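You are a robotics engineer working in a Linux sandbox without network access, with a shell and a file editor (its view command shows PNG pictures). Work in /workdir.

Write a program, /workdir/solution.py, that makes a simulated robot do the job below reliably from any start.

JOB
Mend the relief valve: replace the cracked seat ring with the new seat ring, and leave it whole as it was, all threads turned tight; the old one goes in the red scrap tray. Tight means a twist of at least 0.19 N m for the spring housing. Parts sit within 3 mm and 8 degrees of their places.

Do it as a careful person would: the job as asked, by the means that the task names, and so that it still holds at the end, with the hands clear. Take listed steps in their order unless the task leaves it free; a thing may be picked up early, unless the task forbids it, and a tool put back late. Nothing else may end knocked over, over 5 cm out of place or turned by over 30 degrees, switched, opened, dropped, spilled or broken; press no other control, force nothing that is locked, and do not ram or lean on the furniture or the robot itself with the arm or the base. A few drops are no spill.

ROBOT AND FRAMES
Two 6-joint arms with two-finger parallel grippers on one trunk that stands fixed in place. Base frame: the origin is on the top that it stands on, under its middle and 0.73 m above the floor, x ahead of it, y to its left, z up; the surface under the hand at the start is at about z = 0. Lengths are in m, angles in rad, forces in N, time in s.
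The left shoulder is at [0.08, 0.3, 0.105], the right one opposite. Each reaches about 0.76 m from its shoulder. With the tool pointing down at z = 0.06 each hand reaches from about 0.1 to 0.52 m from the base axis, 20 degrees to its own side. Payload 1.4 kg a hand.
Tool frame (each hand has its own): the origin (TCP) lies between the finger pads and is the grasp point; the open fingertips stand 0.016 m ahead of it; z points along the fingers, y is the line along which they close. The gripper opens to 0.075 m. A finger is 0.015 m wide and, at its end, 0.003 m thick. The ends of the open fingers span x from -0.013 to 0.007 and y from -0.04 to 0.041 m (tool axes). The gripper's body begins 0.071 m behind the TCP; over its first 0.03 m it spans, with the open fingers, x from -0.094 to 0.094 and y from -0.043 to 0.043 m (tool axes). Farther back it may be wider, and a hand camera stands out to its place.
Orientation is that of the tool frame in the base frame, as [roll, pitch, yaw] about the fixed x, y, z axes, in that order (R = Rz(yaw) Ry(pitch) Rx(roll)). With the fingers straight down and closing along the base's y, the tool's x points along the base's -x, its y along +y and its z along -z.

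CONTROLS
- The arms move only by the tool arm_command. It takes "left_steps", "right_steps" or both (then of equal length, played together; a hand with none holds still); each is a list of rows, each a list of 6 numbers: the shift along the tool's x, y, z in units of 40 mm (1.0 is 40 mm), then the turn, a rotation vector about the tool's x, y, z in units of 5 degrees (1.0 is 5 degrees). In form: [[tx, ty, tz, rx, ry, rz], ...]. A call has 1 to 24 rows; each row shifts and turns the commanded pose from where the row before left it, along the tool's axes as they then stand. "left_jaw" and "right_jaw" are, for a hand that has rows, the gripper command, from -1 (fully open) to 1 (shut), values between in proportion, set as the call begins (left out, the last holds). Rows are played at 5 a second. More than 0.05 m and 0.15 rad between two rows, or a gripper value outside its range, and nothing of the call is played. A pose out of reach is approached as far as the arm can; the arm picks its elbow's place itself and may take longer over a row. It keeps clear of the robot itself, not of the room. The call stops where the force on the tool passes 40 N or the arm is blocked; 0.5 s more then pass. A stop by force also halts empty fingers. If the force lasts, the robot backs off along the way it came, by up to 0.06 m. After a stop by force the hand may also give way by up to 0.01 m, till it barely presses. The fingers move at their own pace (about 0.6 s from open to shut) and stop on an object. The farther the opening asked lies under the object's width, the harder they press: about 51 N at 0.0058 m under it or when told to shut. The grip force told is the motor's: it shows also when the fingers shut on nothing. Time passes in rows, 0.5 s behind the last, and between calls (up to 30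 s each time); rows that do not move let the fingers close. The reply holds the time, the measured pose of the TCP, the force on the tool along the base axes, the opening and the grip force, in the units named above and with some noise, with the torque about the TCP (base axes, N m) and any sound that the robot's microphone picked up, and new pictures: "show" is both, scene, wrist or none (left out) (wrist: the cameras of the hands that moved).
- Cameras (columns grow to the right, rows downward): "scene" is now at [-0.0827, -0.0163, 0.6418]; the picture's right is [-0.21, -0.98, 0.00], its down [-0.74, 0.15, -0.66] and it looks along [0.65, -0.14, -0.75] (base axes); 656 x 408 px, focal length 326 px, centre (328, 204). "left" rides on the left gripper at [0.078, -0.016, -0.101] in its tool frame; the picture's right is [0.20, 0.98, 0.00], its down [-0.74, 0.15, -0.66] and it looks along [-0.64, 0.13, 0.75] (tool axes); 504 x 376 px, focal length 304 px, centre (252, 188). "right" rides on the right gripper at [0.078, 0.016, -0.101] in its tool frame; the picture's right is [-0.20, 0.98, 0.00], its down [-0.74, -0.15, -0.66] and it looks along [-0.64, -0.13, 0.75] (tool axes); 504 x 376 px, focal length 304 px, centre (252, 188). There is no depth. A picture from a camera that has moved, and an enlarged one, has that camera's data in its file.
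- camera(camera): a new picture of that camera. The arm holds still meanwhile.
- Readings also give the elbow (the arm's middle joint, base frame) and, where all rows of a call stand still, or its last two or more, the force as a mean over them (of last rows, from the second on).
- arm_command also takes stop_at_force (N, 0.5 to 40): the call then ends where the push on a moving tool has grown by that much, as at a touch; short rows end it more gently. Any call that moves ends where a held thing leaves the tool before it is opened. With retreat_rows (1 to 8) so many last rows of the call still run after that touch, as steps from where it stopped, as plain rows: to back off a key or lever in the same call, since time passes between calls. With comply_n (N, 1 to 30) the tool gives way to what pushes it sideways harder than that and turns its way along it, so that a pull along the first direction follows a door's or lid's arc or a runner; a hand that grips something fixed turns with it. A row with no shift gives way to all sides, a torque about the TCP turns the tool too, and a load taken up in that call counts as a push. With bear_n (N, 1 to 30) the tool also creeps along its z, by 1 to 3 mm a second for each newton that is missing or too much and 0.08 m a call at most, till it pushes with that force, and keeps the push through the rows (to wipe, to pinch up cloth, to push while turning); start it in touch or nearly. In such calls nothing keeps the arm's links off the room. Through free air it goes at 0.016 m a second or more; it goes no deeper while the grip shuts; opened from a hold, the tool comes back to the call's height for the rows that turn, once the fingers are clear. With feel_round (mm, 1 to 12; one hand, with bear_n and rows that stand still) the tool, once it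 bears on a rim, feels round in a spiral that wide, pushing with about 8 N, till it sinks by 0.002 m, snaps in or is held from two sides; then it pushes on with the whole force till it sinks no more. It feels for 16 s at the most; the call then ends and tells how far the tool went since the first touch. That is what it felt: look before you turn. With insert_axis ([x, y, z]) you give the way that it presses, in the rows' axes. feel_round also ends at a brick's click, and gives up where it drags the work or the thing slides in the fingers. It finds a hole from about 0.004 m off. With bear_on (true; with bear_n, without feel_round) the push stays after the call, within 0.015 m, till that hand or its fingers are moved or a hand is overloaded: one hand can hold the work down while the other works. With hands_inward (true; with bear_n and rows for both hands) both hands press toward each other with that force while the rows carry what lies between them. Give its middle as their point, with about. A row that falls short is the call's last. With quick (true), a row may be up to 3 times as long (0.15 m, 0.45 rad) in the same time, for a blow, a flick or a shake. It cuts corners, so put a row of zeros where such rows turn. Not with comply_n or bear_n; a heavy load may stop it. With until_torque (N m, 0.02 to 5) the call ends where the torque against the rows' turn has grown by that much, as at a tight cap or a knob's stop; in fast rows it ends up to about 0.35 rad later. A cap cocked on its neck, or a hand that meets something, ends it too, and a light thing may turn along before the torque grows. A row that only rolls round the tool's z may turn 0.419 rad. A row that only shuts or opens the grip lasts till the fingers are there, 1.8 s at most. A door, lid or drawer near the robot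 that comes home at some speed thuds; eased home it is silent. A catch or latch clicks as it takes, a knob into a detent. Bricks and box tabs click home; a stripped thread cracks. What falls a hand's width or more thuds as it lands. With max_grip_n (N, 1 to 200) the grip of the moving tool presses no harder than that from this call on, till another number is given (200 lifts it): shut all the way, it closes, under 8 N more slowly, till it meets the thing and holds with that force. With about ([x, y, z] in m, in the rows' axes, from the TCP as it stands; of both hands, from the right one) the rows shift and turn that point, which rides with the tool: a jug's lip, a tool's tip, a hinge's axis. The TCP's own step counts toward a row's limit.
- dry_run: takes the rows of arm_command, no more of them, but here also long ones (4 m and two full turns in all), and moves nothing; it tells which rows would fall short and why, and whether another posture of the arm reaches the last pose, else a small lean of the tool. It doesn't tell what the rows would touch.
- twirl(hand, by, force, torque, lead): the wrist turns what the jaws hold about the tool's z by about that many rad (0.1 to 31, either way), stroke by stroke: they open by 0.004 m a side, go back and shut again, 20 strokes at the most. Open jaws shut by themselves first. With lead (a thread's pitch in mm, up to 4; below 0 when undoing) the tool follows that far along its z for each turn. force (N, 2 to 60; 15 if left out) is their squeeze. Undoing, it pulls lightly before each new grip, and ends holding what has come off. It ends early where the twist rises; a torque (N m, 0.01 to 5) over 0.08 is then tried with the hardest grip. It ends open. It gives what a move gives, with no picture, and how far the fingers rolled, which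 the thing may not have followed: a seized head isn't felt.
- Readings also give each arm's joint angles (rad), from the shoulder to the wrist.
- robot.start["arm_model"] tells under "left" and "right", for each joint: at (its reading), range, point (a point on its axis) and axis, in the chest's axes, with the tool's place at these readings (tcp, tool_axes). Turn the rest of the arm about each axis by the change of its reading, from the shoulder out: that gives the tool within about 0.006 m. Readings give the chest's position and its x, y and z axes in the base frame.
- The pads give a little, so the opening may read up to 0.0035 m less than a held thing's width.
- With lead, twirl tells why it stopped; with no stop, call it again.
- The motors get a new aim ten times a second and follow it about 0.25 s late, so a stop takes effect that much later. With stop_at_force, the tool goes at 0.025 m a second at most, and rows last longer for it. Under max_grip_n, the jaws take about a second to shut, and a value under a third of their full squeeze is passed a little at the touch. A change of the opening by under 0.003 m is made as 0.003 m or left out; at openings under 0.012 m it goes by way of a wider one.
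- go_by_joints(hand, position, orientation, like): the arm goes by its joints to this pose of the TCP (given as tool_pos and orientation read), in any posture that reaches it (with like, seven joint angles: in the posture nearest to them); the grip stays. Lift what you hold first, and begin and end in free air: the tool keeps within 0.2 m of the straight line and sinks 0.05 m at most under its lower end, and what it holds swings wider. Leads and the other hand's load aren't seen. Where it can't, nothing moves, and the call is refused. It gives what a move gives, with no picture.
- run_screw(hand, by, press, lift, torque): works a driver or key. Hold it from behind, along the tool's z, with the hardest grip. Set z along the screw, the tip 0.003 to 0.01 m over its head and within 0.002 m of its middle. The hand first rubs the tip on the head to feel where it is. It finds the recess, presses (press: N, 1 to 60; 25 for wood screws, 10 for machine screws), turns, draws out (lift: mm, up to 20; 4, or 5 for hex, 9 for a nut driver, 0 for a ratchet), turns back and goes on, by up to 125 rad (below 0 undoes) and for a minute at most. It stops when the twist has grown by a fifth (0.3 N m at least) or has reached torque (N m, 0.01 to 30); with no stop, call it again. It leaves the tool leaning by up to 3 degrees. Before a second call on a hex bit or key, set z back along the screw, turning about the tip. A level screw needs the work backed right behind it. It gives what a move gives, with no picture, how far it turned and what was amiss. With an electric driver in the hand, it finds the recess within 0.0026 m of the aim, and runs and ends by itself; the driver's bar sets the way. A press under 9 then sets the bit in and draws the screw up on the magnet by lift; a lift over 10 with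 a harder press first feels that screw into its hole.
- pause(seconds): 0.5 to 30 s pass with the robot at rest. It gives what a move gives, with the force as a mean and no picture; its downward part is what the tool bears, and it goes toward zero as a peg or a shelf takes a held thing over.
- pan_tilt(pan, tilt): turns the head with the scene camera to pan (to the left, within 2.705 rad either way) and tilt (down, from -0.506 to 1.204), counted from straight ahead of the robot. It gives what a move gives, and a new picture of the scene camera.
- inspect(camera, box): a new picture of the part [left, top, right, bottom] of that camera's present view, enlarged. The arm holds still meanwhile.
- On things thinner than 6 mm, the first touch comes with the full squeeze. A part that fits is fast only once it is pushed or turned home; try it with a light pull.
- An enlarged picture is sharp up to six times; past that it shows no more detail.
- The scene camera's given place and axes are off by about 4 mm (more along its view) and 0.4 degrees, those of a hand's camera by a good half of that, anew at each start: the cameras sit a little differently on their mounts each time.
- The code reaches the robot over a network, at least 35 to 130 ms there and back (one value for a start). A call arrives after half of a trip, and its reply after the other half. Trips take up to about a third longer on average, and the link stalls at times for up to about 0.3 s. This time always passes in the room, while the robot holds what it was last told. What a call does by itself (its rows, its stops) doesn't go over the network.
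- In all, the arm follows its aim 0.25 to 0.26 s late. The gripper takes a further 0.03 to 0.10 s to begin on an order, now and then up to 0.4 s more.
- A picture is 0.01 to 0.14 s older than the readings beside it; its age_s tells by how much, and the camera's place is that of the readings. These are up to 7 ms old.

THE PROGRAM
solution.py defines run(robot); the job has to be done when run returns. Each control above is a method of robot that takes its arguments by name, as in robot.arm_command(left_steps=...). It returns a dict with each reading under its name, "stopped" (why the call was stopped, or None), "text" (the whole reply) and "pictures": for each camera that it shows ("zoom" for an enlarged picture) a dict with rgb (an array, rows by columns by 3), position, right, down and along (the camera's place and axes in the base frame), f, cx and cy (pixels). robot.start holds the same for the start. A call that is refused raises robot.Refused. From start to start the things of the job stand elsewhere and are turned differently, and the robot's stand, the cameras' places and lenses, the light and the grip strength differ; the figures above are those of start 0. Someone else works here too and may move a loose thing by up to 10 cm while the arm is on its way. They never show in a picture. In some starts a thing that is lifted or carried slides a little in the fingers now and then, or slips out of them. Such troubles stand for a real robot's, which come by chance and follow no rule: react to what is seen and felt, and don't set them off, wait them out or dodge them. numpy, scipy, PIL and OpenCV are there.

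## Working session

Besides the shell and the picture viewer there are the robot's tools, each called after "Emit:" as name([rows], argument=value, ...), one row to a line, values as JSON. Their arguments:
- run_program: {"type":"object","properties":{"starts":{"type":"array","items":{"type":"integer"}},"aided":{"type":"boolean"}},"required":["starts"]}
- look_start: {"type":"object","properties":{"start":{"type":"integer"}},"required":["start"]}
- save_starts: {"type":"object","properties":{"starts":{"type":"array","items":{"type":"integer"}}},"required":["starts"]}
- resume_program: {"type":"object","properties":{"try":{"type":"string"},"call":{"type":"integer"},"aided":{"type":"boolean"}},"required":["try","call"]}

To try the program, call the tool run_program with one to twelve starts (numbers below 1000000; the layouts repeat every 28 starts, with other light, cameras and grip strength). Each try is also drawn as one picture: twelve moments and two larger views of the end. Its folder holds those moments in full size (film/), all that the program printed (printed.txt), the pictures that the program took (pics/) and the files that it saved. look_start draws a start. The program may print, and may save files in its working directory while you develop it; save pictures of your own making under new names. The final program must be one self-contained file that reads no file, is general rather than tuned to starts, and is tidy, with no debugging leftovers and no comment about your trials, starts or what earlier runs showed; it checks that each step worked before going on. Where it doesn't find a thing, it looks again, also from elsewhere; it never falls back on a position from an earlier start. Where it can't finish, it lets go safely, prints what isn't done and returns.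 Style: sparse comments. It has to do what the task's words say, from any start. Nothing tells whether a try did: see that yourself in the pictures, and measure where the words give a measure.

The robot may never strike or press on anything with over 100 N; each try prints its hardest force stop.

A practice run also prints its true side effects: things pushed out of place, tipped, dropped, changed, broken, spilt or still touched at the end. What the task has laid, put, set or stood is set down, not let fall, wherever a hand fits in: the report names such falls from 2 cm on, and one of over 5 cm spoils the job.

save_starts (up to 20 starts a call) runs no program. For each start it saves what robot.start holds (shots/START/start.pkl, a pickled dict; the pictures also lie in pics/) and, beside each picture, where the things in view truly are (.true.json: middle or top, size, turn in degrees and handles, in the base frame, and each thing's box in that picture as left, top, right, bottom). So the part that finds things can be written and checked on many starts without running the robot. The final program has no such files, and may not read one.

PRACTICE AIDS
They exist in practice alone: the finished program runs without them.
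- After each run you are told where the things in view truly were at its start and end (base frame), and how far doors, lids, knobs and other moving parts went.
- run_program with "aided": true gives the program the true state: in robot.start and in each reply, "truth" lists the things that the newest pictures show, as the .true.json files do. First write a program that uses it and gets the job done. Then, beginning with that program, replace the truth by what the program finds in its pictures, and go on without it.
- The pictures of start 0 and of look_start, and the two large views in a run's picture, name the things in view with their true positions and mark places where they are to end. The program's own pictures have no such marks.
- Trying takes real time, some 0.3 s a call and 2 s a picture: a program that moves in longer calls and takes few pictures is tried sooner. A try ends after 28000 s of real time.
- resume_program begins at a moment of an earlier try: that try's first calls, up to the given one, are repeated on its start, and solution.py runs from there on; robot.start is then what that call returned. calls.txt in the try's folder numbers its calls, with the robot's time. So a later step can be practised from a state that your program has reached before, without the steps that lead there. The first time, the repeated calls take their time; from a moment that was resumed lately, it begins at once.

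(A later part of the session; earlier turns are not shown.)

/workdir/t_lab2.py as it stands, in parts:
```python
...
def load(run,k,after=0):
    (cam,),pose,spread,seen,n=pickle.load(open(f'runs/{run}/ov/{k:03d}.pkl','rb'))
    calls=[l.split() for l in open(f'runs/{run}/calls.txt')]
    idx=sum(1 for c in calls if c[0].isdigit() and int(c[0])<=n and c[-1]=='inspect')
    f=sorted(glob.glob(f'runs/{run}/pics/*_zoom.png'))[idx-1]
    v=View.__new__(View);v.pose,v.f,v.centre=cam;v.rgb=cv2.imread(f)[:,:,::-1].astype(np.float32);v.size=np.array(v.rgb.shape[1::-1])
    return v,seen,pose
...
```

Emit:
run_program(starts=[252,253,255,258,259,264,265,280,281,283,286,287])

```text
start 252: the program ran to its end; ended at 585 s after 318 calls; force stops 0; side effects: none; picture: runs/057_start252/film.png
truly, at the start (base frame, m): spring housing middle [0.33, -0.02, 0.097], turned -90.0 degrees; scrap top [0.259, -0.209, 0.004], turned -99.0 degrees; small parts board middle [0.34, 0.2, 0.015], turned -90.0 degrees; red scrap tray middle [0.259, -0.209, 0.018], turned -99.0 degrees; hex key set middle [0.54, 0.4, 0.014], turned -80.0 degrees; spring clamp middle [0.369, 0.5, 0.012], turned -20.0 degrees; ear defenders middle [0.42, -0.51, 0.041], turned -78.0 degrees; relief valve leaflet middle [0.572, -0.092, 0.133], turned -87.0 degrees
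truly, at the end (base frame, m): spring housing middle [0.33, -0.02, 0.097], turned -91.0 degrees; cracked seat ring middle [0.259, -0.209, 0.01], turned -111.0 degrees; scrap top [0.259, -0.209, 0.004], turned -99.0 degrees; small parts board middle [0.34, 0.2, 0.015], turned -90.0 degrees; ear defenders middle [0.42, -0.51, 0.041], turned -78.0 degrees; red scrap tray middle [0.259, -0.209, 0.018], turned -99.0 degrees; spring clamp middle [0.369, 0.5, 0.012], turned -20.0 degrees; hex key set middle [0.54, 0.4, 0.014], turned -80.0 degrees; relief valve leaflet middle [0.572, -0.092, 0.133], turned -87.0 degrees

start 253: the program ran to its end; ended at 669 s after 385 calls; force stops 0; side effects: none; picture: runs/057_start253/film.png
truly, at the start (base frame, m): new seat ring middle [0.235, 0.106, 0.006], turned 126.0 degrees; spring housing middle [0.33, 0.18, 0.097], turned -90.0 degrees; scrap top [0.329, -0.14, 0.004], turned -97.0 degrees; ear defenders middle [0.42, -0.31, 0.041], turned -78.0 degrees; small parts board middle [0.34, 0.4, 0.015], turned -90.0 degrees; red scrap tray middle [0.329, -0.14, 0.018], turned -97.0 degrees; relief valve leaflet middle [0.56, 0.105, 0.133], turned -101.0 degrees; hex key set middle [0.54, 0.6, 0.014], turned -80.0 degrees; spring clamp middle [0.369, 0.7, 0.012], turned -20.0 degrees
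truly, at the end (base frame, m): spring housing middle [0.33, 0.18, 0.097], turned -85.0 degrees; cracked seat ring middle [0.334, -0.135, 0.01], turned -132.0 degrees; scrap top [0.33, -0.14, 0.004], turned -97.0 degrees; ear defenders middle [0.42, -0.31, 0.041], turned -78.0 degrees; small parts board middle [0.34, 0.4, 0.015], turned -90.0 degrees; red scrap tray middle [0.33, -0.14, 0.018], turned -97.0 degrees; spring clamp middle [0.369, 0.7, 0.012], turned -20.0 degrees; hex key set middle [0.54, 0.6, 0.014], turned -80.0 degrees; relief valve leaflet middle [0.56, 0.105, 0.133], turned -101.0 degrees

start 255: the program ran to its end; ended at 608 s after 337 calls; force stops 0; side effects: none; picture: runs/057_start255/film.png
truly, at the start (base frame, m): new seat ring middle [0.262, 0.027, 0.006], turned 68.0 degrees; spring housing middle [0.33, 0.18, 0.097], turned -90.0 degrees; scrap top [0.372, -0.132, 0.004], turned -67.0 degrees; ear defenders middle [0.42, -0.31, 0.041], turned -78.0 degrees; small parts board middle [0.34, 0.4, 0.015], turned -90.0 degrees; red scrap tray middle [0.372, -0.132, 0.018], turned -67.0 degrees; relief valve leaflet middle [0.604, 0.085, 0.133], turned -85.0 degrees; hex key set middle [0.54, 0.6, 0.014], turned -80.0 degrees
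truly, at the end (base frame, m): valve poppet middle [0.331, 0.179, 0.101], turned -92.0 degrees; spring plate middle [0.33, 0.179, 0.086], turned -92.0 degrees; spring housing middle [0.33, 0.18, 0.097], turned -86.0 degrees; cracked seat ring middle [0.378, -0.137, 0.01], turned -124.0 degrees; scrap top [0.373, -0.132, 0.004], turned -67.0 degrees; ear defenders middle [0.42, -0.31, 0.041], turned -78.0 degrees; small parts board middle [0.34, 0.4, 0.015], turned -90.0 degrees; red scrap tray middle [0.373, -0.132, 0.018], turned -67.0 degrees; spring clamp middle [0.369, 0.7, 0.012], turned -20.0 degrees; hex key set middle [0.54, 0.6, 0.014], turned -80.0 degrees

start 258: the program ran to its end; ended at 699 s after 484 calls; force stops 0; side effects: none; picture: runs/057_start258/film.png
truly, at the start (base frame, m): new seat ring middle [0.227, 0.238, 0.006], turned -133.0 degrees; spring housing middle [0.33, 0.18, 0.097], turned -90.0 degrees; scrap top [0.343, -0.117, 0.004], turned -64.0 degrees; ear defenders middle [0.42, -0.31, 0.041], turned -78.0 degrees; small parts board middle [0.34, 0.4, 0.015], turned -90.0 degrees; red scrap tray middle [0.343, -0.117, 0.018], turned -64.0 degrees; relief valve leaflet middle [0.592, 0.071, 0.133], turned -99.0 degrees; hex key set middle [0.54, 0.6, 0.014], turned -80.0 degrees; spring clamp middle [0.369, 0.7, 0.012], turned -20.0 degrees
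truly, at the end (base frame, m): valve poppet middle [0.33, 0.179, 0.101], turned -89.0 degrees; spring housing middle [0.33, 0.18, 0.097], turned -92.0 degrees; cracked seat ring middle [0.346, -0.11, 0.01], turned -120.0 degrees; scrap top [0.343, -0.117, 0.004], turned -64.0 degrees; ear defenders middle [0.42, -0.31, 0.041], turned -78.0 degrees; small parts board middle [0.34, 0.4, 0.015], turned -90.0 degrees; red scrap tray middle [0.343, -0.117, 0.018], turned -64.0 degrees; spring clamp middle [0.369, 0.7, 0.012], turned -20.0 degrees; hex key set middle [0.54, 0.6, 0.014], turned -80.0 degrees; relief valve leaflet middle [0.592, 0.071, 0.133], turned -99.0 degrees

start 259: the program ran to its end; ended at 636 s after 364 calls; force stops 0; side effects: none; picture: runs/057_start259/film.png
truly, at the start (base frame, m): new seat ring middle [0.325, -0.016, 0.006], turned 150.0 degrees; spring housing middle [0.33, 0.18, 0.097], turned -90.0 degrees; scrap top [0.283, -0.127, 0.004], turned -95.0 degrees; ear defenders middle [0.42, -0.31, 0.041], turned -78.0 degrees; small parts board middle [0.34, 0.4, 0.015], turned -90.0 degrees; red scrap tray middle [0.283, -0.127, 0.018], turned -95.0 degrees; relief valve leaflet middle [0.581, 0.047, 0.133], turned -80.0 degrees; hex key set middle [0.54, 0.6, 0.014], turned -80.0 degrees; spring clamp middle [0.369, 0.7, 0.012], turned -20.0 degrees
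truly, at the end (base frame, m): spring housing middle [0.33, 0.18, 0.097], turned -90.0 degrees; cracked seat ring middle [0.282, -0.127, 0.01], turned -130.0 degrees; scrap top [0.283, -0.127, 0.004], turned -95.0 degrees; ear defenders middle [0.42, -0.31, 0.041], turned -78.0 degrees; small parts board middle [0.34, 0.4, 0.015], turned -90.0 degrees; red scrap tray middle [0.283, -0.127, 0.018], turned -95.0 degrees; spring clamp middle [0.369, 0.7, 0.012], turned -20.0 degrees; hex key set middle [0.54, 0.6, 0.014], turned -80.0 degrees; relief valve leaflet middle [0.581, 0.047, 0.133], turned -80.0 degrees

start 264: the program ran to its end; ended at 606 s after 309 calls; force stops 0; side effects: none; picture: runs/057_start264/film.png
truly, at the start (base frame, m): new seat ring middle [0.401, -0.05, 0.006], turned 37.0 degrees; spring housing middle [0.33, -0.02, 0.097], turned -90.0 degrees; scrap top [0.342, -0.226, 0.004], turned -115.0 degrees; red scrap tray middle [0.342, -0.226, 0.018], turned -115.0 degrees; small parts board middle [0.34, 0.2, 0.015], turned -90.0 degrees; hex key set middle [0.54, 0.4, 0.014], turned -80.0 degrees; spring clamp middle [0.369, 0.5, 0.012], turned -20.0 degrees; ear defenders middle [0.42, -0.51, 0.041], turned -78.0 degrees; relief valve leaflet middle [0.614, -0.119, 0.133], turned -88.0 degrees; air silencer middle [0.35, 0.705, 0.044], turned -90.0 degrees
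truly, at the end (base frame, m): spring housing middle [0.33, -0.02, 0.097], turned -91.0 degrees; cracked seat ring middle [0.343, -0.227, 0.01], turned -122.0 degrees; scrap top [0.342, -0.226, 0.004], turned -115.0 degrees; red scrap tray middle [0.342, -0.226, 0.018], turned -115.0 degrees; small parts board middle [0.34, 0.2, 0.015], turned -90.0 degrees; ear defenders middle [0.42, -0.51, 0.041], turned -78.0 degrees; spring clamp middle [0.369, 0.5, 0.012], turned -20.0 degrees; hex key set middle [0.54, 0.4, 0.014], turned -80.0 degrees; relief valve leaflet middle [0.614, -0.119, 0.133], turned -88.0 degrees

start 265: the program ran to its end; ended at 657 s after 522 calls; force stops 1, the hardest at 40 N; side effects: none; picture: runs/057_start265/film.png
truly, at the start (base frame, m): new seat ring middle [0.236, 0.069, 0.006], turned 152.0 degrees; spring housing middle [0.33, -0.02, 0.097], turned -90.0 degrees; scrap top [0.272, -0.191, 0.004], turned -73.0 degrees; small parts board middle [0.34, 0.2, 0.015], turned -90.0 degrees; red scrap tray middle [0.272, -0.191, 0.018], turned -73.0 degrees; hex key set middle [0.54, 0.4, 0.014], turned -80.0 degrees; spring clamp middle [0.369, 0.5, 0.012], turned -20.0 degrees; ear defenders middle [0.42, -0.51, 0.041], turned -78.0 degrees; relief valve leaflet middle [0.566, -0.022, 0.133], turned -102.0 degrees; air silencer middle [0.35, 0.705, 0.044], turned -90.0 degrees; wheel valve middle [0.261, 0.713, 0.045], turned -98.0 degrees
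truly, at the end (base frame, m): new seat ring middle [0.33, -0.02, 0.068], turned 180.0 degrees; valve poppet middle [0.329, -0.019, 0.101], turned -87.0 degrees; spring plate middle [0.329, -0.019, 0.086], turned -87.0 degrees; valve spring middle [0.329, -0.019, 0.105], turned -87.0 degrees; spring button middle [0.329, -0.02, 0.128], turned -106.0 degrees; spring housing middle [0.183, -0.042, 0.047], turned 17.0 degrees; cracked seat ring middle [0.271, -0.193, 0.01], turned -109.0 degrees; scrap top [0.272, -0.19, 0.004], turned -73.0 degrees; small parts board middle [0.34, 0.2, 0.015], turned -90.0 degrees; ear defenders middle [0.42, -0.51, 0.041], turned -78.0 degrees; red scrap tray middle [0.272, -0.19, 0.018], turned -73.0 degrees; spring clamp middle [0.369, 0.5, 0.012], turned -20.0 degrees; hex key set middle [0.54, 0.4, 0.014], turned -80.0 degrees; relief valve leaflet middle [0.566, -0.022, 0.133], turned -102.0 degrees
motion.Trouble: the spring housing does not go into its place

start 280: the program ran to its end; ended at 617 s after 367 calls; force stops 0; side effects: none; picture: runs/057_start280/film.png
truly, at the start (base frame, m): spring housing middle [0.33, -0.02, 0.097], turned -90.0 degrees; scrap top [0.259, -0.209, 0.004], turned -99.0 degrees; small parts board middle [0.34, 0.2, 0.015], turned -90.0 degrees; red scrap tray middle [0.259, -0.209, 0.018], turned -99.0 degrees; hex key set middle [0.54, 0.4, 0.014], turned -80.0 degrees; spring clamp middle [0.369, 0.5, 0.012], turned -20.0 degrees; ear defenders middle [0.42, -0.51, 0.041], turned -78.0 degrees; relief valve leaflet middle [0.572, -0.092, 0.133], turned -87.0 degrees
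truly, at the end (base frame, m): spring housing middle [0.33, -0.02, 0.097], turned -98.0 degrees; cracked seat ring middle [0.261, -0.208, 0.01], turned -113.0 degrees; scrap top [0.259, -0.209, 0.004], turned -99.0 degrees; small parts board middle [0.34, 0.2, 0.015], turned -90.0 degrees; ear defenders middle [0.42, -0.51, 0.041], turned -78.0 degrees; red scrap tray middle [0.259, -0.209, 0.018], turned -99.0 degrees; spring clamp middle [0.369, 0.5, 0.012], turned -20.0 degrees; hex key set middle [0.54, 0.4, 0.014], turned -80.0 degrees; relief valve leaflet middle [0.572, -0.092, 0.133], turned -87.0 degrees

start 281: the program ran to its end; ended at 595 s after 333 calls; force stops 0; side effects: none; picture: runs/057_start281/film.png
truly, at the start (base frame, m): new seat ring middle [0.235, 0.106, 0.006], turned 126.0 degrees; spring housing middle [0.33, 0.18, 0.097], turned -90.0 degrees; scrap top [0.329, -0.14, 0.004], turned -97.0 degrees; ear defenders middle [0.42, -0.31, 0.041], turned -78.0 degrees; small parts board middle [0.34, 0.4, 0.015], turned -90.0 degrees; red scrap tray middle [0.329, -0.14, 0.018], turned -97.0 degrees; relief valve leaflet middle [0.56, 0.105, 0.133], turned -101.0 degrees; hex key set middle [0.54, 0.6, 0.014], turned -80.0 degrees; spring clamp middle [0.369, 0.7, 0.012], turned -20.0 degrees
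truly, at the end (base frame, m): spring housing middle [0.33, 0.18, 0.097], turned -89.0 degrees; cracked seat ring middle [0.328, -0.135, 0.01], turned -127.0 degrees; scrap top [0.33, -0.14, 0.004], turned -97.0 degrees; ear defenders middle [0.42, -0.31, 0.041], turned -78.0 degrees; small parts board middle [0.34, 0.4, 0.015], turned -90.0 degrees; red scrap tray middle [0.33, -0.14, 0.018], turned -97.0 degrees; spring clamp middle [0.369, 0.7, 0.012], turned -20.0 degrees; hex key set middle [0.54, 0.6, 0.014], turned -80.0 degrees; relief valve leaflet middle [0.56, 0.105, 0.133], turned -101.0 degrees

start 283: the program ran to its end; ended at 618 s after 377 calls; force stops 0; side effects: none; picture: runs/057_start283/film.png
truly, at the start (base frame, m): new seat ring middle [0.262, 0.027, 0.006], turned 68.0 degrees; spring housing middle [0.33, 0.18, 0.097], turned -90.0 degrees; scrap top [0.372, -0.132, 0.004], turned -67.0 degrees; ear defenders middle [0.42, -0.31, 0.041], turned -78.0 degrees; small parts board middle [0.34, 0.4, 0.015], turned -90.0 degrees; red scrap tray middle [0.372, -0.132, 0.018], turned -67.0 degrees; relief valve leaflet middle [0.604, 0.085, 0.133], turned -85.0 degrees; hex key set middle [0.54, 0.6, 0.014], turned -80.0 degrees; spring clamp middle [0.369, 0.7, 0.012], turned -20.0 degrees
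truly, at the end (base frame, m): valve poppet middle [0.33, 0.179, 0.101], turned -88.0 degrees; spring plate middle [0.33, 0.179, 0.086], turned -88.0 degrees; spring housing middle [0.33, 0.18, 0.097], turned -88.0 degrees; cracked seat ring middle [0.376, -0.137, 0.01], turned -123.0 degrees; scrap top [0.373, -0.133, 0.004], turned -67.0 degrees; ear defenders middle [0.42, -0.31, 0.041], turned -78.0 degrees; small parts board middle [0.34, 0.4, 0.015], turned -90.0 degrees; red scrap tray middle [0.373, -0.133, 0.018], turned -67.0 degrees; spring clamp middle [0.369, 0.7, 0.012], turned -20.0 degrees; hex key set middle [0.54, 0.6, 0.014], turned -80.0 degrees

start 286: the program ran to its end; ended at 466 s after 338 calls; force stops 0; side effects: none; picture: runs/057_start286/film.png
truly, at the start (base frame, m): new seat ring middle [0.227, 0.238, 0.006], turned -133.0 degrees; spring housing middle [0.33, 0.18, 0.097], turned -90.0 degrees; scrap top [0.343, -0.117, 0.004], turned -64.0 degrees; ear defenders middle [0.42, -0.31, 0.041], turned -78.0 degrees; small parts board middle [0.34, 0.4, 0.015], turned -90.0 degrees; red scrap tray middle [0.343, -0.117, 0.018], turned -64.0 degrees; relief valve leaflet middle [0.592, 0.071, 0.133], turned -99.0 degrees; hex key set middle [0.54, 0.6, 0.014], turned -80.0 degrees; spring clamp middle [0.369, 0.7, 0.012], turned -20.0 degrees
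truly, at the end (base frame, m): new seat ring middle [0.33, 0.18, 0.068], turned 165.0 degrees; valve poppet middle [0.33, 0.179, 0.101], turned -91.0 degrees; spring plate middle [0.331, 0.179, 0.086], turned -92.0 degrees; valve spring middle [0.331, 0.179, 0.105], turned -92.0 degrees; spring button middle [0.331, 0.179, 0.128], turned -87.0 degrees; spring housing middle [0.388, 0.051, 0.047], turned 174.0 degrees; cracked seat ring middle [0.344, -0.114, 0.01], turned -123.0 degrees; scrap top [0.343, -0.117, 0.004], turned -64.0 degrees; ear defenders middle [0.42, -0.31, 0.041], turned -78.0 degrees; small parts board middle [0.34, 0.4, 0.015], turned -90.0 degrees; red scrap tray middle [0.343, -0.117, 0.018], turned -64.0 degrees; spring clamp middle [0.369, 0.7, 0.012], turned -20.0 degrees; hex key set middle [0.54, 0.6, 0.014], turned -80.0 degrees; relief valve leaflet middle [0.592, 0.071, 0.133], turned -99.0 degrees
motion.Trouble: the spring housing does not go into its place

start 287: the program ran to its end; ended at 606 s after 343 calls; force stops 0; side effects: none; picture: runs/057_start287/film.png
truly, at the start (base frame, m): new seat ring middle [0.325, -0.016, 0.006], turned 150.0 degrees; spring housing middle [0.33, 0.18, 0.097], turned -90.0 degrees; scrap top [0.283, -0.127, 0.004], turned -95.0 degrees; ear defenders middle [0.42, -0.31, 0.041], turned -78.0 degrees; small parts board middle [0.34, 0.4, 0.015], turned -90.0 degrees; red scrap tray middle [0.283, -0.127, 0.018], turned -95.0 degrees; relief valve leaflet middle [0.581, 0.047, 0.133], turned -80.0 degrees; hex key set middle [0.54, 0.6, 0.014], turned -80.0 degrees; spring clamp middle [0.369, 0.7, 0.012], turned -20.0 degrees
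truly, at the end (base frame, m): spring housing middle [0.33, 0.18, 0.097], turned -90.0 degrees; cracked seat ring middle [0.284, -0.122, 0.01], turned -132.0 degrees; scrap top [0.283, -0.127, 0.004], turned -95.0 degrees; ear defenders middle [0.42, -0.31, 0.041], turned -78.0 degrees; small parts board middle [0.34, 0.4, 0.015], turned -90.0 degrees; red scrap tray middle [0.283, -0.127, 0.018], turned -95.0 degrees; spring clamp middle [0.369, 0.7, 0.012], turned -20.0 degrees; hex key set middle [0.54, 0.6, 0.014], turned -80.0 degrees; relief valve leaflet middle [0.581, 0.047, 0.133], turned -80.0 degrees
```

```bash
cd /workdir && for r in 265 286; do echo "## $r"; sed -n '/== fit_housing/,/== give_up/p' runs/057_start$r/log.txt | grep -av '^  File\|^    \|\.s sup 0\.[789]' | sed 's/  */ /g' | cut -c1-110 | grep -av 'watch_housing sup 0.[89]' | head -110; done
```

```text
## 265
[213 333] == fit_housing
[217 335] fit055 find sup 0.74 [-0.4 1.4 1.6 0. 0. 0. ]
[219 338] choose [ 0.19 -0.04 0. ] swing 0.00 lean 0.45 merit 3.0
[222 342] fit056 close_in sup 0.91 [2.9 0.2 2.2 0. 0. 0. ]
[224 344] fit057 close_in sup 0.89 [-0.3 -0.1 -1. 0. 0. 0. ]
[226 345] fit058 close_in sup 0.79 [-1.7 0.3 0.2 0. 0. 0. ]
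[230 350] fit059 see_held sup 0.76 [-0.7 0.7 -0.1 -0.4 5.5 -0. ]
[230 350] held [30.56 0.21 72.97] axis [-0.43 -0. -0.9 ] op 44.5
[232 352] fit060 see_held sup 0.76 [-1.3 -0.4 0.4 2.8 0.1 -0. ]
[232 352] held [30.4 0.2 72.9] axis [-0.43 -0. -0.9 ] op 44.5
[232 352] lift risen 12.9 slid [-0.16 -0.01 -0.06 1.11 -3.73 0.74] op 44.5
[233 354] STOP arm_command stopped in row 5 (right hand): the held thing left the tool; the commanded pose is 
[234 356] the spring housing slipped out of the fingers
[242 364] fit061 find sup 0.16 [-2.9 10.9 -0.1 0. 0. 0. ]
[243 364] fit062 find sup 0.09 [ 8.2 -1.2 0.1 0. 0. 0. ]
[244 364] fit063 find sup 0.18 [ 3.3 11.8 -0.8 0. 0. 0. ]
[245 364] fit064 find sup 0.09 [-3.6 5.3 -0.6 0. 0. 0. ]
[246 364] fit065 find sup 0.94 [ 6.4 17.3 4.2 21.3 29.8 562.8]
[246 364] fit066 find sup 0.94 [-10.5 0.2 4.1 16.9 31.4 39.4]
[246 364] fit067 find sup 0.94 [ -16.8 -23. 4.1 13. 34.1 -484. ]
[248 369] righting -1.6 left lean [-0.33 0.17 -0.93] to [[ 0.55 0.84 0. ]
 [ 0.13 -0.11 0.02]]
[251 379] fit068 close_in sup 0.99 [ 0.4 0.4 -5.2 0.4 0.9 -10.5]
[253 380] fit069 close_in sup 0.91 [ 0.4 -0.2 -0.1 2.1 3.9 2.8]
[255 382] fit070 close_in sup 0.82 [-1.3 0.2 -0.3 8.9 16.5 -1.3]
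[262 388] fit071 see_held sup 0.82 [ 0.4 -0.8 -0.2 1.6 3.9 -7. ]
[262 388] held [-71.33 -0.11 -29.37] axis [ 0.95 -0. 0.33] op 43.2
[264 390] fit072 see_held sup 0.87 [-0.1 -0.2 -0. 0.1 0.4 -1.2]
[264 390] held [-71.44 -0.19 -29.29] axis [0.95 0. 0.33] op 43.2
[264 390] lift risen 7.8 slid [-0.11 -0.08 0.08 -1.32 0.34 1.27] op 43.2
[266 391] fit073 see_held sup 0.86 [-0. -0.3 -0.1 -0.5 -0.9 -0.7]
[266 391] held [-71.5 -0.22 -29.3 ] axis [0.94 0. 0.33] op 43.2
[268 392] fit074 see_held sup 0.81 [-0.4 -0.6 -0.2 0.4 0.5 -0.2]
[268 392] held [-71.56 -0.2 -29.19] axis [0.94 0. 0.33] op 43.2
[270 394] fit075 see_held sup 0.80 [-0.1 -0.5 0.5 -2.4 -1.9 -0.1]
[270 394] held [-71.5 -0.27 -29.32] axis [0.94 0. 0.33] op 43.2
[272 395] fit076 see_held sup 0.81 [-0.3 -0.4 0.2 -0.7 -0.4 -0.3]
[272 395] held [-71.56 -0.25 -29.27] axis [0.94 0. 0.33] op 43.2
[274 397] fit077 see_held sup 0.75 [ -0.2 -2. 1. -36.2 -9.5 -2.8]
[274 397] held [-72.63 -0.25 -30.36] axis [0.93 0.01 0.36] op 43.2
[276 398] fit078 see_held sup 0.76 [-0.6 -0.9 0.4 -6.6 -0.4 -1.3]
[276 398] held [-72.7 -0.28 -30.47] axis [0.93 0.01 0.37] op 43.2
[278 400] fit079 see_held sup 0.79 [-1. -0.9 0.2 -5. 0.8 -0.6]
[278 400] held [-72.81 -0.22 -30.58] axis [0.93 0.01 0.37] op 43.2
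[280 401] fit080 see_held sup 0.80 [-0.8 -0.5 -0. -0.8 0.3 -1.4]
[280 401] held [-72.84 -0.27 -30.51] axis [0.93 0.01 0.37] op 43.2
[282 402] fit081 see_held sup 0.80 [-1.3 -0.5 0. -0. -0. -1. ]
[282 402] held [-72.81 -0.27 -30.48] axis [0.93 0.01 0.37] op 43.2
[284 404] fit082 see_held sup 0.78 [-0.7 -0.3 -0.4 2. -1.3 0.8]
[284 404] held [-72.69 -0.25 -30.41] axis [0.93 0.01 0.36] op 43.2
[286 405] fit083 see_held sup 0.78 [-0.6 -0.3 0.1 0. -0. -0.8]
[286 405] held [-72.66 -0.23 -30.37] axis [0.93 0.01 0.36] op 43.2
[295 417] fit084 find sup 0.14 [ 2.1 11. -0.8 0. 0. 0. ]
[296 417] fit085 find sup 0.10 [ 0.7 7.2 -0.3 0. 0. 0. ]
[297 417] fit086 find sup 0.05 [-4.7 7.6 0.1 0. 0. 0. ]
[298 417] fit087 find sup 0.21 [-5.5 -0.6 -0.1 0. 0. 0. ]
[299 417] fit088 find sup 0.89 [ 26.9 -18.3 4.8 15.4 -11.2 461.5]
[299 417] fit089 find sup 0.89 [ 10.1 -1.4 4.3 17.6 -11.4 -60.9]
[299 417] fit090 find sup 0.88 [ -13. 4.8 3.9 21.6 -11.8 -583.2]
[301 422] righting 1.2 left lean [-0.34 -0.51 -0.79] to [[ 0. 0. 1. ]
 [ 0.16 -0.07 0. ]]
[304 428] fit091 close_in sup 0.86 [ 0.6 0.1 -5.5 -8.9 6. -6.7]
[306 430] fit092 close_in sup 0.73 [ 0.1 1.1 0.6 23.4 -15.8 -3.8]
[308 431] fit093 close_in sup 0.85 [ -0.8 -1. -0.5 -20.2 13.6 2. ]
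[314 436] STOP arm_command stopped in row 1 (left hand): the force on the tool passed its limit at 40 N (the r
[317 439] fit094 see_held sup 0.80 [ -2.7 -0.1 0.2 21.5 -13.4 -29.6]
[317 439] held [36.95 1.67 73.36] axis [-0.66 -0.02 -0.75] op 40.1
[325 449] fit095 find sup 0.10 [-0.1 7.4 -0.5 0. 0. 0. ]
[326 449] fit096 find sup 0.16 [ 3.2 11.8 -0.9 0. 0. 0. ]
[327 449] fit097 find sup 0.02 [3.6 2.4 0.2 0. 0. 0. ]
[328 449] fit098 find sup 0.17 [ 5.3 -6.3 0.2 0. 0. 0. ]
[329 449] fit099 find sup 0.93 [ 27.2 -18.1 4.3 11.8 -10.4 420. ]
[329 449] fit100 find sup 0.93 [ 10.4 -1.1 3.8 15.3 -10.5 -102.1]
[329 449] fit101 find sup 0.93 [ -12.5 5.1 3.1 20.7 -10.5 -623.8]
[331 454] righting 1.2 left lean [-0.27 -0.37 -0.89] to [[ 0. 0. 1. ]
 [ 0.17 -0.04 0. ]]
[334 460] fit102 close_in sup 0.85 [ 0.8 0.4 -3.2 -14. 10.2 -7.2]
[336 462] fit103 close_in sup 0.96 [-1.4 -0.1 0.2 -1.3 1. -3. ]
[338 463] fit104 close_in sup 0.96 [-0.1 0. -0.3 1.9 -1.4 1.1]
[346 470] fit105 see_held sup 0.90 [ 0.9 -0.9 -0.2 1.3 -1.1 11.5]
[346 470] held [64.47 -1.42 31.6 ] axis [-0.88 0.02 -0.48] op 43.7
[348 472] fit106 see_held sup 0.91 [-0.1 0.3 -0. -2.1 1.6 2.6]
[348 472] held [64.59 -1.46 31.58] axis [-0.88 0.03 -0.48] op 43.7
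[348 472] lift risen 6.9 slid [ 0.12 -0.04 -0.03 1.47 2.62 -1.96] op 43.7
[350 473] fit107 see_held sup 0.91 [ 0.3 0.2 -0. -0.5 0.3 0.6]
[350 473] held [64.58 -1.44 31.6 ] axis [-0.88 0.02 -0.48] op 43.7
[352 475] fit108 see_held sup 0.91 [ 0.1 0.2 -0. -0.3 0.7 -0.8]
[352 475] held [64.58 -1.48 31.63] axis [-0.88 0.03 -0.48] op 43.7
[354 476] fit109 see_held sup 0.88 [ 0.2 -0.1 0.2 0.5 -1.4 -0.5]
[354 476] held [64.56 -1.43 31.56] axis [-0.88 0.02 -0.48] op 43.7
[356 478] fit110 see_held sup 0.87 [-0.1 -0.1 0. 0.2 2.2 -0.1]
[356 478] held [64.55 -1.44 31.7 ] axis [-0.88 0.02 -0.48] op 43.7
[358 480] fit111 see_held sup 0.88 [-0.2 -0.3 0.2 -0.8 -0.4 0.6]
[358 480] held [64.48 -1.4 31.82] axis [-0.88 0.02 -0.48] op 43.7
[360 481] fit112 see_held sup 0.84 [0.1 0.1 0.2 0.3 0.4 0. ]
[360 481] held [64.47 -1.39 31.84] axis [-0.88 0.02 -0.48] op 43.7
[362 483] fit113 see_held sup 0.82 [-0.2 -0.2 0.3 0. -0.6 -0.2]
[362 483] held [64.46 -1.33 31.89] axis [-0.88 0.02 -0.48] op 43.7
[364 484] fit114 see_held sup 0.79 [-0.1 -0.8 0.7 -6.6 -1.2 -0.1]
[364 484] held [64.32 -1.37 32.1 ] axis [-0.88 0.02 -0.48] op 43.7
[366 486] fit115 see_held sup 0.84 [-0.4 -0. 0.3 -5.9 0.6 -0. ]
[366 486] held [64.61 -1.56 32.2 ] axis [-0.87 0.02 -0.49] op 43.4
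[368 488] fit116 see_held sup 0.84 [-0.3 -0.1 0.6 -2. -0.2 -0. ]
[368 488] held [64.57 -1.56 32.25] axis [-0.87 0.02 -0.49] op 43.4
[370 489] fit117 see_held sup 0.87 [-0.3 -0.2 0.7 -1.8 0.2 -0. ]
[370 489] held [64.51 -1.54 32.36] axis [-0.87 0.02 -0.49] op 43.4
[379 500] fit118 find sup 0.70 [0.6 0. 1.3 0. 0. 0. ]
[381 502] choose [ 0.17 -0.04 0. ] swing 0.80 lean 0.45 merit 3.0
[384 509] fit119 close_in sup 0.93 [ 2.5 -1.8 1.3 0. 0. 0. ]
[386 511] fit120 close_in sup 0.93 [-1.6 0.4 -0. 0. 0. 0. ]
## 286
[230 346] == fit_housing
[234 348] fit055 find sup 0.96 [-1.5 0.8 1. 0. 0. 0. ]
[236 350] choose [0.39 0.06 0. ] swing 0.00 lean 0.45 merit 3.0
[239 355] fit056 close_in sup 0.93 [ 2. -1.2 -0. 0. 0. 0. ]
[241 357] fit057 close_in sup 0.90 [ 0.1 1.6 -1.1 0. 0. 0. ]
[243 359] fit058 close_in sup 0.90 [-0.5 0.7 -0.1 0. 0. 0. ]
[246 363] fit059 see_held sup 0.83 [ 0.5 -0.4 0.6 -6.3 -6.3 -0. ]
[246 363] held [31.37 -0.37 71.8 ] axis [-0.43 0. -0.9 ] op 44.5
[248 364] fit060 see_held sup 0.87 [ 0.2 -0.2 0.7 -2.7 -3.7 -0. ]
[248 364] held [31.22 -0.36 71.83] axis [-0.42 0. -0.91] op 44.5
[248 364] lift risen 13.1 slid [-0.15 0.01 0.03 -0.4 -3.04 0.13] op 44.5
[250 367] fit061 see_held sup 0.80 [ 0.2 -0.2 0.6 -3.5 -5.8 0. ]
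[250 367] held [30.98 -0.39 71.78] axis [-0.42 0. -0.91] op 44.5
[252 368] fit062 see_held sup 0.79 [-0.3 0.4 -0.2 1.5 0.8 0. ]
[252 368] held [31. -0.37 71.84] axis [-0.42 0. -0.91] op 44.5
[253 368] label 16
[256 370] fit063 see_held sup 0.86 [ 0.2 0.1 0.7 0.3 -2.4 0. ]
[256 370] held [30.96 -0.3 71.91] axis [-0.42 0. -0.91] op 44.5
[257 370] label now 0
[257 370] choose [0.33 0.19 0. ] swing 0.00 lean 0.55 merit 3.0
[260 375] housing at [ 1.46 0.36 160.64] [-16.09 6.84]
[262 377] fit067 watch_housing sup 1.00 [ 0.7 1.4 -1. 0. 8. -0. ]
[262 377] housing at [ -0.42 2.11 139.1 ] [-42.71 25.14]
[262 377] miss [ 1.46 1.12 -0.9 ]
[265 378] fit069 watch_housing sup 1.00 [ 0.1 0.5 0.2 -0.1 1.6 0. ]
[265 378] housing at [ -0.73 0.93 138.96] [-36.86 34.61]
[265 378] miss [ 1.15 -0.04 -1.04]
[267 380] fit071 watch_housing sup 1.00 [ 0.9 -0.3 0.1 -1.4 -1.2 0. ]
[267 380] housing at [ 1.32 -0.2 117.26] [33.16 -1.46]
[267 380] down 0 [ 1.32 -0.2 -6.74]
[269 382] housing at [ 0.97 -2.29 90.75] [-46.51 29.54]
[269 382] miss [ 0.23 -1.89 -2.25]
[271 383] housing at [ 0.26 -0.67 91.13] [-46.9 24.54]
[271 383] miss [-0.46 -0.28 -1.87]
[273 385] housing at [-0.92 0.04 69.63] [ 20.58 -12.76]
[273 385] down 0 [-0.92 0.04 -6.37]
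[275 386] housing at [ 2.31 -1.6 68.7 ] [-38.54 14.38]
[275 386] miss [ 0.8 -0.79 -1.3 ]
[288 396] housing at [ 1.43 -0.7 69.25] [-40.03 12.16]
[288 396] miss [-0.06 0.11 -0.75]
[290 398] housing at [ 1.48 -0.86 60.6 ] [-3.56 -7.55]
[290 398] down 0 [ 1.48 -0.86 3.6 ]
[292 403] housing at [ 2.76 -0.65 60.91] [ 25.01 -28.73]
[292 403] down 0.0025 [ 2.76 -0.65 3.91]
[294 405] housing at [ 1.78 -1.09 71.37] [-49.98 21.75]
[294 405] miss [ 0.38 -0.34 1.37]
[296 407] housing at [ 0.17 -1.09 61.12] [-0.06 -1.42]
[296 407] down 0 [ 0.17 -1.09 4.12]
[298 412] housing at [ 3.59 -1.02 61.05] [ 14.07 -13.44]
[298 412] down 0.003 [ 3.59 -1.02 4.05]
[300 414] housing at [ 2.16 -1.54 70.9 ] [-46.78 31.1 ]
[300 414] miss [ 0.74 -0.78 0.9 ]
[306 418] housing at [ 2.18 -0.94 70.7 ] [-44.19 31.95]
[306 418] miss [ 0.75 -0.17 0.7 ]
[308 420] housing at [ 0.81 -0.45 61.24] [3.58 8.93]
[308 420] down 0 [ 0.81 -0.45 4.24]
[310 425] housing at [ 2.79 -0.05 61.46] [ 39.85 -16.98]
[310 425] down 0.0035 [ 2.79 -0.05 4.46]
[312 427] housing at [ 2.78 -1. 72.41] [-40.39 31.14]
[312 427] miss [ 1.44 -0.26 2.41]
[315 429] housing at [ 0.86 -1.05 70.35] [-27.22 34.15]
[315 429] miss [-0.58 -0.25 0.35]
[317 430] housing at [ 0.19 -1.01 61.81] [25.89 8. ]
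[317 430] down 0 [ 0.19 -1.01 4.81]
[319 436] housing at [ 2.6 -1.14 62.25] [ 59.31 -13.98]
[319 436] down 0.004 [ 2.6 -1.14 5.25]
[319 436] Traceback (most recent call last):
motion.Trouble: the spring housing does not go into its place

[319 436] == give_up
```

```bash
cd /workdir && sed -n '/fit120/,/== give_up/p' runs/057_start265/log.txt | grep -av '^  File\|^    \|\.s sup 0\.[789]\|] held' | sed 's/  */ /g' | cut -c1-110 | grep -av 'watch_housing sup 0.[89]\|watch_housing sup 1\|see_held sup 0.[789]' | head -70; for d in runs/05[57]*; do echo -n "${d#runs/} "; sed -n '/== fit_housing/,/== screw_on/p' $d/log.txt | grep -a 'down' | tail -n +3 | sed 's/.*down //;s/  */ /g' | tr '\n' ';'; echo; done; cat runs/057_start265/calls.txt | sed -n 312,316p | cut -c1-300
```

```text
[386 511] fit120 close_in sup 0.93 [-1.6 0.4 -0. 0. 0. 0. ]
[388 512] fit121 close_in sup 0.88 [-0.5 0.1 0.3 0. 0. 0. ]
[398 522] lift risen 15.8 slid [-0.31 -0.25 0.09 4.93 -6.08 -1.35] op 43.9
[403 527] label -87
[407 529] label now -47
[407 529] choose [ 0.33 -0.02 0. ] swing 0.00 lean 0.55 merit 3.0
[410 533] housing at [ -4.17 0.92 162.11] [-21.52 11.42]
[412 535] housing at [ -6.95 1.65 138.44] [-15.74 -31.93]
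[412 535] miss [-6.04 2.74 -1.56]
[418 539] housing at [ -0.56 -1.79 139.7 ] [-41.97 -17.52]
[418 539] miss [ 0.38 -0.65 -0.3 ]
[420 541] housing at [ -1.63 1.74 127.39] [-13.53 8.7 ]
[420 541] down 0 [-1.63 1.74 3.39]
[422 547] housing at [ -0.26 2.9 127.23] [-14.88 17.76]
[422 547] down 0.0025 [-0.26 2.9 3.23]
[424 549] housing at [ -6.94 1.77 142.1 ] [-25.69 -41.8 ]
[424 549] miss [-5.93 2.99 2.1 ]
[430 553] housing at [ -1.05 -2.04 140.88] [-48.6 -14.74]
[430 553] miss [-0.08 -0.85 0.88]
[432 555] housing at [ 0. 1.36 126.82] [-24.62 14.22]
[432 555] down 0 [0. 1.36 2.82]
[434 561] housing at [ -0.25 3.84 117.01] [-9.7 34.35]
[434 561] down 0.003 [-0.25 3.84 -6.99]
[436 563] housing at [-3.23 2.71 91.54] [-23.13 -28.14]
[436 563] miss [-3.68 2.17 -1.46]
[444 569] housing at [ 0.73 0.44 91.68] [-39.81 -17.38]
[444 569] miss [ 0.29 -0.1 -1.32]
[446 571] housing at [-2.17 1.38 70.97] [-2.1 24.29]
[446 571] down 0 [-2.17 1.38 -5.03]
[448 572] housing at [-2.17 2.1 67.6 ] [-20.54 -16.57]
[448 572] miss [-3.06 1.03 -2.4 ]
[454 576] housing at [ 0.29 1.02 68.82] [-37.48 -7.96]
[454 576] miss [-0.56 -0.02 -1.18]
[456 578] housing at [-2.46 1.83 61.2 ] [-19.93 8.2 ]
[456 578] down 0 [-2.46 1.83 4.2 ]
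[458 584] housing at [-1.85 2. 60.94] [-21.52 21.83]
[458 584] down 0.0025 [-1.85 2. 3.94]
[460 585] housing at [-2.17 1.47 72.53] [-29.14 -23.36]
[460 585] miss [-2.95 0.53 2.53]
[468 591] housing at [ 1.37 0.38 70.77] [-40.81 -6.75]
[468 591] miss [ 0.56 -0.61 0.77]
[470 593] housing at [-1.52 1.86 61.16] [-15.78 14.2 ]
[470 593] down 0 [-1.52 1.86 4.16]
[472 599] housing at [-0.99 1.92 60.78] [-18.35 27.06]
[472 599] down 0.003 [-0.99 1.92 3.78]
[474 600] housing at [-2.03 1.48 70.16] [-23.36 -23.51]
[474 600] miss [-2.86 0.48 0.16]
[482 606] housing at [ 1.18 1.07 71.02] [-36.27 -20.12]
[482 606] miss [0.37 0.09 1.02]
[484 608] housing at [-0.95 0.68 61.15] [-12.72 0.88]
[484 608] down 0 [-0.95 0.68 4.15]
[486 614] housing at [-0.72 0.88 60.86] [-15.55 12.5 ]
[486 614] down 0.0035 [-0.72 0.88 3.86]
[488 615] housing at [-1.41 1.49 71.04] [-25.49 -22.5 ]
[488 615] miss [-2.22 0.51 1.04]
[499 623] housing at [ 1.08 0.86 70.86] [-38.42 -11.82]
[499 623] miss [ 0.27 -0.12 0.86]
[501 625] housing at [-1.36 1.65 61.13] [-15.41 9.25]
[501 625] down 0 [-1.36 1.65 4.13]
[503 631] housing at [-1.13 1.87 60.87] [-17.4 24.55]
[503 631] down 0.004 [-1.13 1.87 3.87]
[503 631] Traceback (most recent call last):
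motion.Trouble: the spring housing does not go into its place

[503 631] == give_up
055_start224 
055_start225 0 [ 0.84 -0.34 2.06];0.0025 [-0.53 3.04 -2.51];
055_start226 0 [ 0.57 -0.1 1.96];
055_start227 0 [ 0.57 1.11 -1.85];
055_start228 0 [ 0.65 -0.76 -1.86];
055_start229 0 [ 1.26 -1.4 -1.76];
055_start230 0 [ 0.91 1.45 -1.82];
055_start231 0 [ 0.81 1.38 -2.02];
055_start232 0 [ 1.04 -0.95 -1.72];
055_start233 0 [ 0.82 -0.74 -1.52];
055_start234 0 [ 0.53 -0.49 -1.67];
055_start235 0 [-0.1 1.55 4.16];0.0025 [0.25 1.49 4. ];0 [-0.58 1.25 4.2 ];0.003 [-0.29 1.19 4.05];0 [ 1.34 -1.25 -1.81];
057_start252 0 [ 0.44 -0.42 -1.6 ];
057_start253 0 [ 0.54 -0.4 2.85];0.0025 [ 1.07 -0.95 1.94];
057_start255 0.0025 [ 3.01 -0.67 -5.71];0 [-0.22 -0.45 4.25];0.0025 [ 1.3 -0.3 4.64];0 [ 1.47 -0.67 4.56];0.003 [ 3.65 -0.67 5. ];0 [ 1.23 -0.54 5.24];0.0035 [2.21 3.21 0.19];
057_start258 0 [ 0.3 0.58 -1.71];
057_start259 0 [ 0.31 0.59 -1.78];
057_start264 0 [ 0.37 -0.46 -1.76];
057_start265 0 [0. 1.36 2.82];0.003 [-0.25 3.84 -6.99];0 [-2.17 1.38 -5.03];0 [-2.46 1.83 4.2 ];0.0025 [-1.85 2. 3.94];0 [-1.52 1.86 4.16];0.003 [-0.99 1.92 3.78];0 [-0.95 0.68 4.15];0.0035 [-0.72 0.88 3.86];0 [-1.36 1.65 4.13];0.004 [-1.13 1.87 3.87]; self.let_down(hand, self.at_valve(foot), gap, within, self.watch_housing); File "/workdir/job.py", line 556, in let_down;
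057_start280 0 [ 0.93 -0.98 -1.87];
057_start281 0 [0.71 0.53 1.77];
057_start283 0 [ 1.34 -1.63 4.16];0.0025 [ 2.52 -1.64 4.43];0 [ 0.5 -0.59 4.37];0.003 [ 2.5 -0.91 4.24];0 [ 1.12 1.93 -2.04];
057_start286 0 [ 1.48 -0.86 3.6 ];0.0025 [ 2.76 -0.65 3.91];0 [ 0.17 -1.09 4.12];0.003 [ 3.59 -1.02 4.05];0 [ 0.81 -0.45 4.24];0.0035 [ 2.79 -0.05 4.46];0 [ 0.19 -1.01 4.81];0.004 [ 2.6 -1.14 5.25]; self.let_down(hand, self.at_valve(foot), gap, within, self.watch_housing); File "/workdir/job.py", line 556, in let_down;
057_start287 0 [ 0.3 0.62 -1.85];
312 434.6 s arm_command
313 435.4 s arm_command
314 436.3 s arm_command
315 437.1 s arm_command
316 439.3 s arm_command
```

```bash
cd /workdir && grep -a '^\[45[46] \|^\[46[08] \|^\[470 ' runs/057_start265/log.txt | sed 's/  */ /g' | cut -c1-120; python - <<'EOF'
import pickle,numpy as np
np.set_printoptions(precision=1,suppress=True,linewidth=200)
M=pickle.load(open('runs/057_start265/mot.pkl','rb'))
for m in M:
    if 445<=m['n']<=472: print(m['n'],m['h'],m['free'],'dq',(m['q']-m['q0'])*1e3,'aim-q',(m['aims'][0]-m['q'])*1e3,'pos',m['pose'][:3,3]*1e3,'F',m['F'])
EOF
cat shots/0/pics/*scene*.true.json 2>/dev/null | head -c 600; ls shots | head -30
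```

```text
[454 576] fit153 watch_housing.s sup 0.90 [-0. 0. 0. -0. -0.2 -0.7]
[454 576] fit154 watch_housing sup 0.99 [-0.1 0.2 0.3 0. -0.3 0. ]
[454 576] housing at [ 0.29 1.02 68.82] [-37.48 -7.96]
[454 576] miss [-0.56 -0.02 -1.18]
[456 578] fit155 watch_housing.s sup 0.92 [-0.1 0.1 0. -0.2 0.2 0. ]
[456 578] fit156 watch_housing sup 0.99 [ 0.7 -0.4 1.3 1.4 0.8 0. ]
[456 578] housing at [-2.46 1.83 61.2 ] [-19.93 8.2 ]
[456 578] down 0 [-2.46 1.83 4.2 ]
[460 585] fit159 watch_housing.s sup 0.91 [ 0.1 -0.1 -0. 0. -0.2 -0.2]
[460 585] fit160 watch_housing sup 0.99 [-1. 0.3 -1.4 -2.4 -0.4 -0. ]
[460 585] housing at [-2.17 1.47 72.53] [-29.14 -23.36]
[460 585] miss [-2.95 0.53 2.53]
[468 591] fit161 watch_housing.s sup 0.92 [ 0.1 0. 0.1 -0.1 -0.1 0.2]
[468 591] fit162 watch_housing sup 0.99 [ 0.7 -0.2 0.8 1.5 0.6 0. ]
[468 591] housing at [ 1.37 0.38 70.77] [-40.81 -6.75]
[468 591] miss [ 0.56 -0.61 0.77]
[470 593] fit163 watch_housing.s sup 0.91 [-0. 0. 0. 0. 0.2 0.2]
[470 593] fit164 watch_housing sup 0.99 [ 0.2 -0. 0.8 0.5 0.7 -0. ]
[470 593] housing at [-1.52 1.86 61.16] [-15.78 14.2 ]
[470 593] down 0 [-1.52 1.86 4.16]
445 right True dq [ 5.5 56.5  3.1 -0.1 -2.4  5.2] aim-q [ -5.5  -1.2 -14.8 -15.5   6.4  -4.3] pos [328.1 -11.  150.4] F [-4.8, -7.3, -6.9]
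447 right True dq [-11.8 -55.7  86.1 -76.9 -17.8  -5.7] aim-q [-11.4 -33.4   3.7 -38.1  -8.6 -11.8] pos [327.8 -14.1 148.1] F [4.3, 5.8, 0.7]
449 right False dq [ 4.8 -2.   0.5 -0.7  7.3  7.3] aim-q [ -4.8 -28.  -12.5 -29.7  12.9  -5.9] pos [327.3 -13.4 148.9] F [1.7, 0.5, -4.8]
450 right False dq [ 3.1  1.  -0.1  0.3  9.6  2.4] aim-q [ -7.8 -15.8 -11.9 -20.5  13.3  -8.2] pos [327.6 -13.6 148.7] F [1.8, 2.1, -1.0]
451 right False dq [-0.4  0.1 -0.1  0.5 -0.7 -0.1] aim-q [ -7.4 -15.1 -12.2 -20.4  21.4  -8.2] pos [327.6 -13.7 148.7] F [0.1, -0.3, -3.4]
452 right False dq [-0.8  0.2  0.1 -1.   1.   0.7] aim-q [ -6.6 -15.4 -12.1 -29.5  23.2  -8.8] pos [328.1 -13.8 148.7] F [0.1, -0.8, -4.0]
453 right False dq [-1.  -0.4 -0.5  0.7  4.9 -2.1] aim-q [ -5.6 -14.8 -11.7 -20.9  20.4  -6.8] pos [328.9 -14.7 149. ] F [1.5, 3.4, -1.4]
455 right True dq [ 8.4 24.2 -0.   2.9  1.1  9.4] aim-q [ -8.3  20.4 -11.6 -18.6   3.1  -8.4] pos [326.8 -12.1 140.2] F [-2.1, -4.2, -0.7]
457 right True dq [  7.3  13.3 -17.   13.4  12.6   6.4] aim-q [ -7.4   9.8   5.4 -43.3  -7.5  -5.6] pos [327.  -10.5 140.1] F [-0.1, -2.5, 1.0]
459 right True dq [-19.9 -49.7  16.1 -10.8 -28.8  -9. ] aim-q [-13.  -28.5   5.6 -43.5 -13.4 -13.5] pos [327.1 -15.1 153.1] F [4.6, 5.8, 0.7]
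461 right False dq [ 5.5  2.3  1.3 -1.   8.1  8. ] aim-q [ -5.6   2.6 -13.4 -32.3  10.9  -6.5] pos [326.6 -14.2 152.1] F [-1.6, -0.3, -2.5]
462 right False dq [0.7 5.9 0.1 0.4 6.5 1.2] aim-q [ -6.4  -1.4 -13.3 -34.1  15.   -7.7] pos [327.3 -14.5 150. ] F [-1.9, -1.4, -3.8]
463 right False dq [ 1.2 -0.4 -7.4  0.6  1.2  1. ] aim-q [ -7.5 -12.   -6.3 -35.2  18.1  -8.7] pos [328.  -13.2 152.4] F [2.5, 0.9, -2.1]
464 right False dq [-0.1  1.5  0.2  0.3  2.9 -1.3] aim-q [ -7.4   2.3  -6.  -24.7  19.2  -7.4] pos [328.4 -13.6 151.9] F [1.2, 1.2, 0.7]
465 right False dq [-1.4 -0.9 -0.5  1.  -0.4 -1.2] aim-q [ -5.8 -10.2  -5.7 -25.4  21.7  -6.1] pos [328.6 -14.2 152.3] F [1.2, -0.4, -2.9]
466 right False dq [1.6 6.4 0.1 0.9 2.1 2.5] aim-q [ -7.3  -1.5  -5.6 -25.6  19.5  -8.6] pos [328.5 -13.8 149.9] F [-3.6, -5.4, -5.4]
467 right False dq [ 0.1 -2.4  1.3 -1.1  4.6 -1.8] aim-q [ -7.6  -9.6  -6.5 -23.8  17.9  -7.1] pos [329.  -14.5 150.6] F [-0.6, -2.3, -4.5]
469 right True dq [ 5.5 34.8 -9.1  7.9 -4.   5.1] aim-q [ -5.6  15.1  -2.4 -23.4   8.4  -4.3] pos [327.8 -11.3 140.2] F [-2.3, -4.8, -1.1]
471 right True dq [  5.5  12.  -14.9  12.4  12.7   5.9] aim-q [ -5.6  11.3   3.2 -43.   -5.7  -5.1] pos [328.3 -10.4 140. ] F [-0.9, -1.5, 1.1]
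{"time_s": 0.0, "things": [{"name": "spring housing", "centre": [0.33, -0.02, 0.097], "size": [0.045, 0.045, 0.093], "yaw": -90.0, "tilt": 0, "foot_top_z": [0.05, 0.143], "box": [275, 207, 300, 249]}, {"name": "scrap", "top": [0.259, -0.209, 0.004], "size": [0.124, 0.094], "yaw": -99.0}, {"name": "small parts board", "centre": [0.34, 0.2, 0.015], "size": [0.2, 0.14, 0.03], "yaw": -90.0, "tilt": 0, "foot_top_z": [0.0, 0.03], "box": [138, 231, 240, 305]}, {"name": "red scrap tray", "centre": [0.259, -0.209, 0.018], "size": [0.13, 0.1, 0.035], "yaw": -99.0, "tilt": 0, "foot_top_z": [0.0, 0.035], 0
1
10
11
12
13
2
3
4
5
6
7
8
9
```

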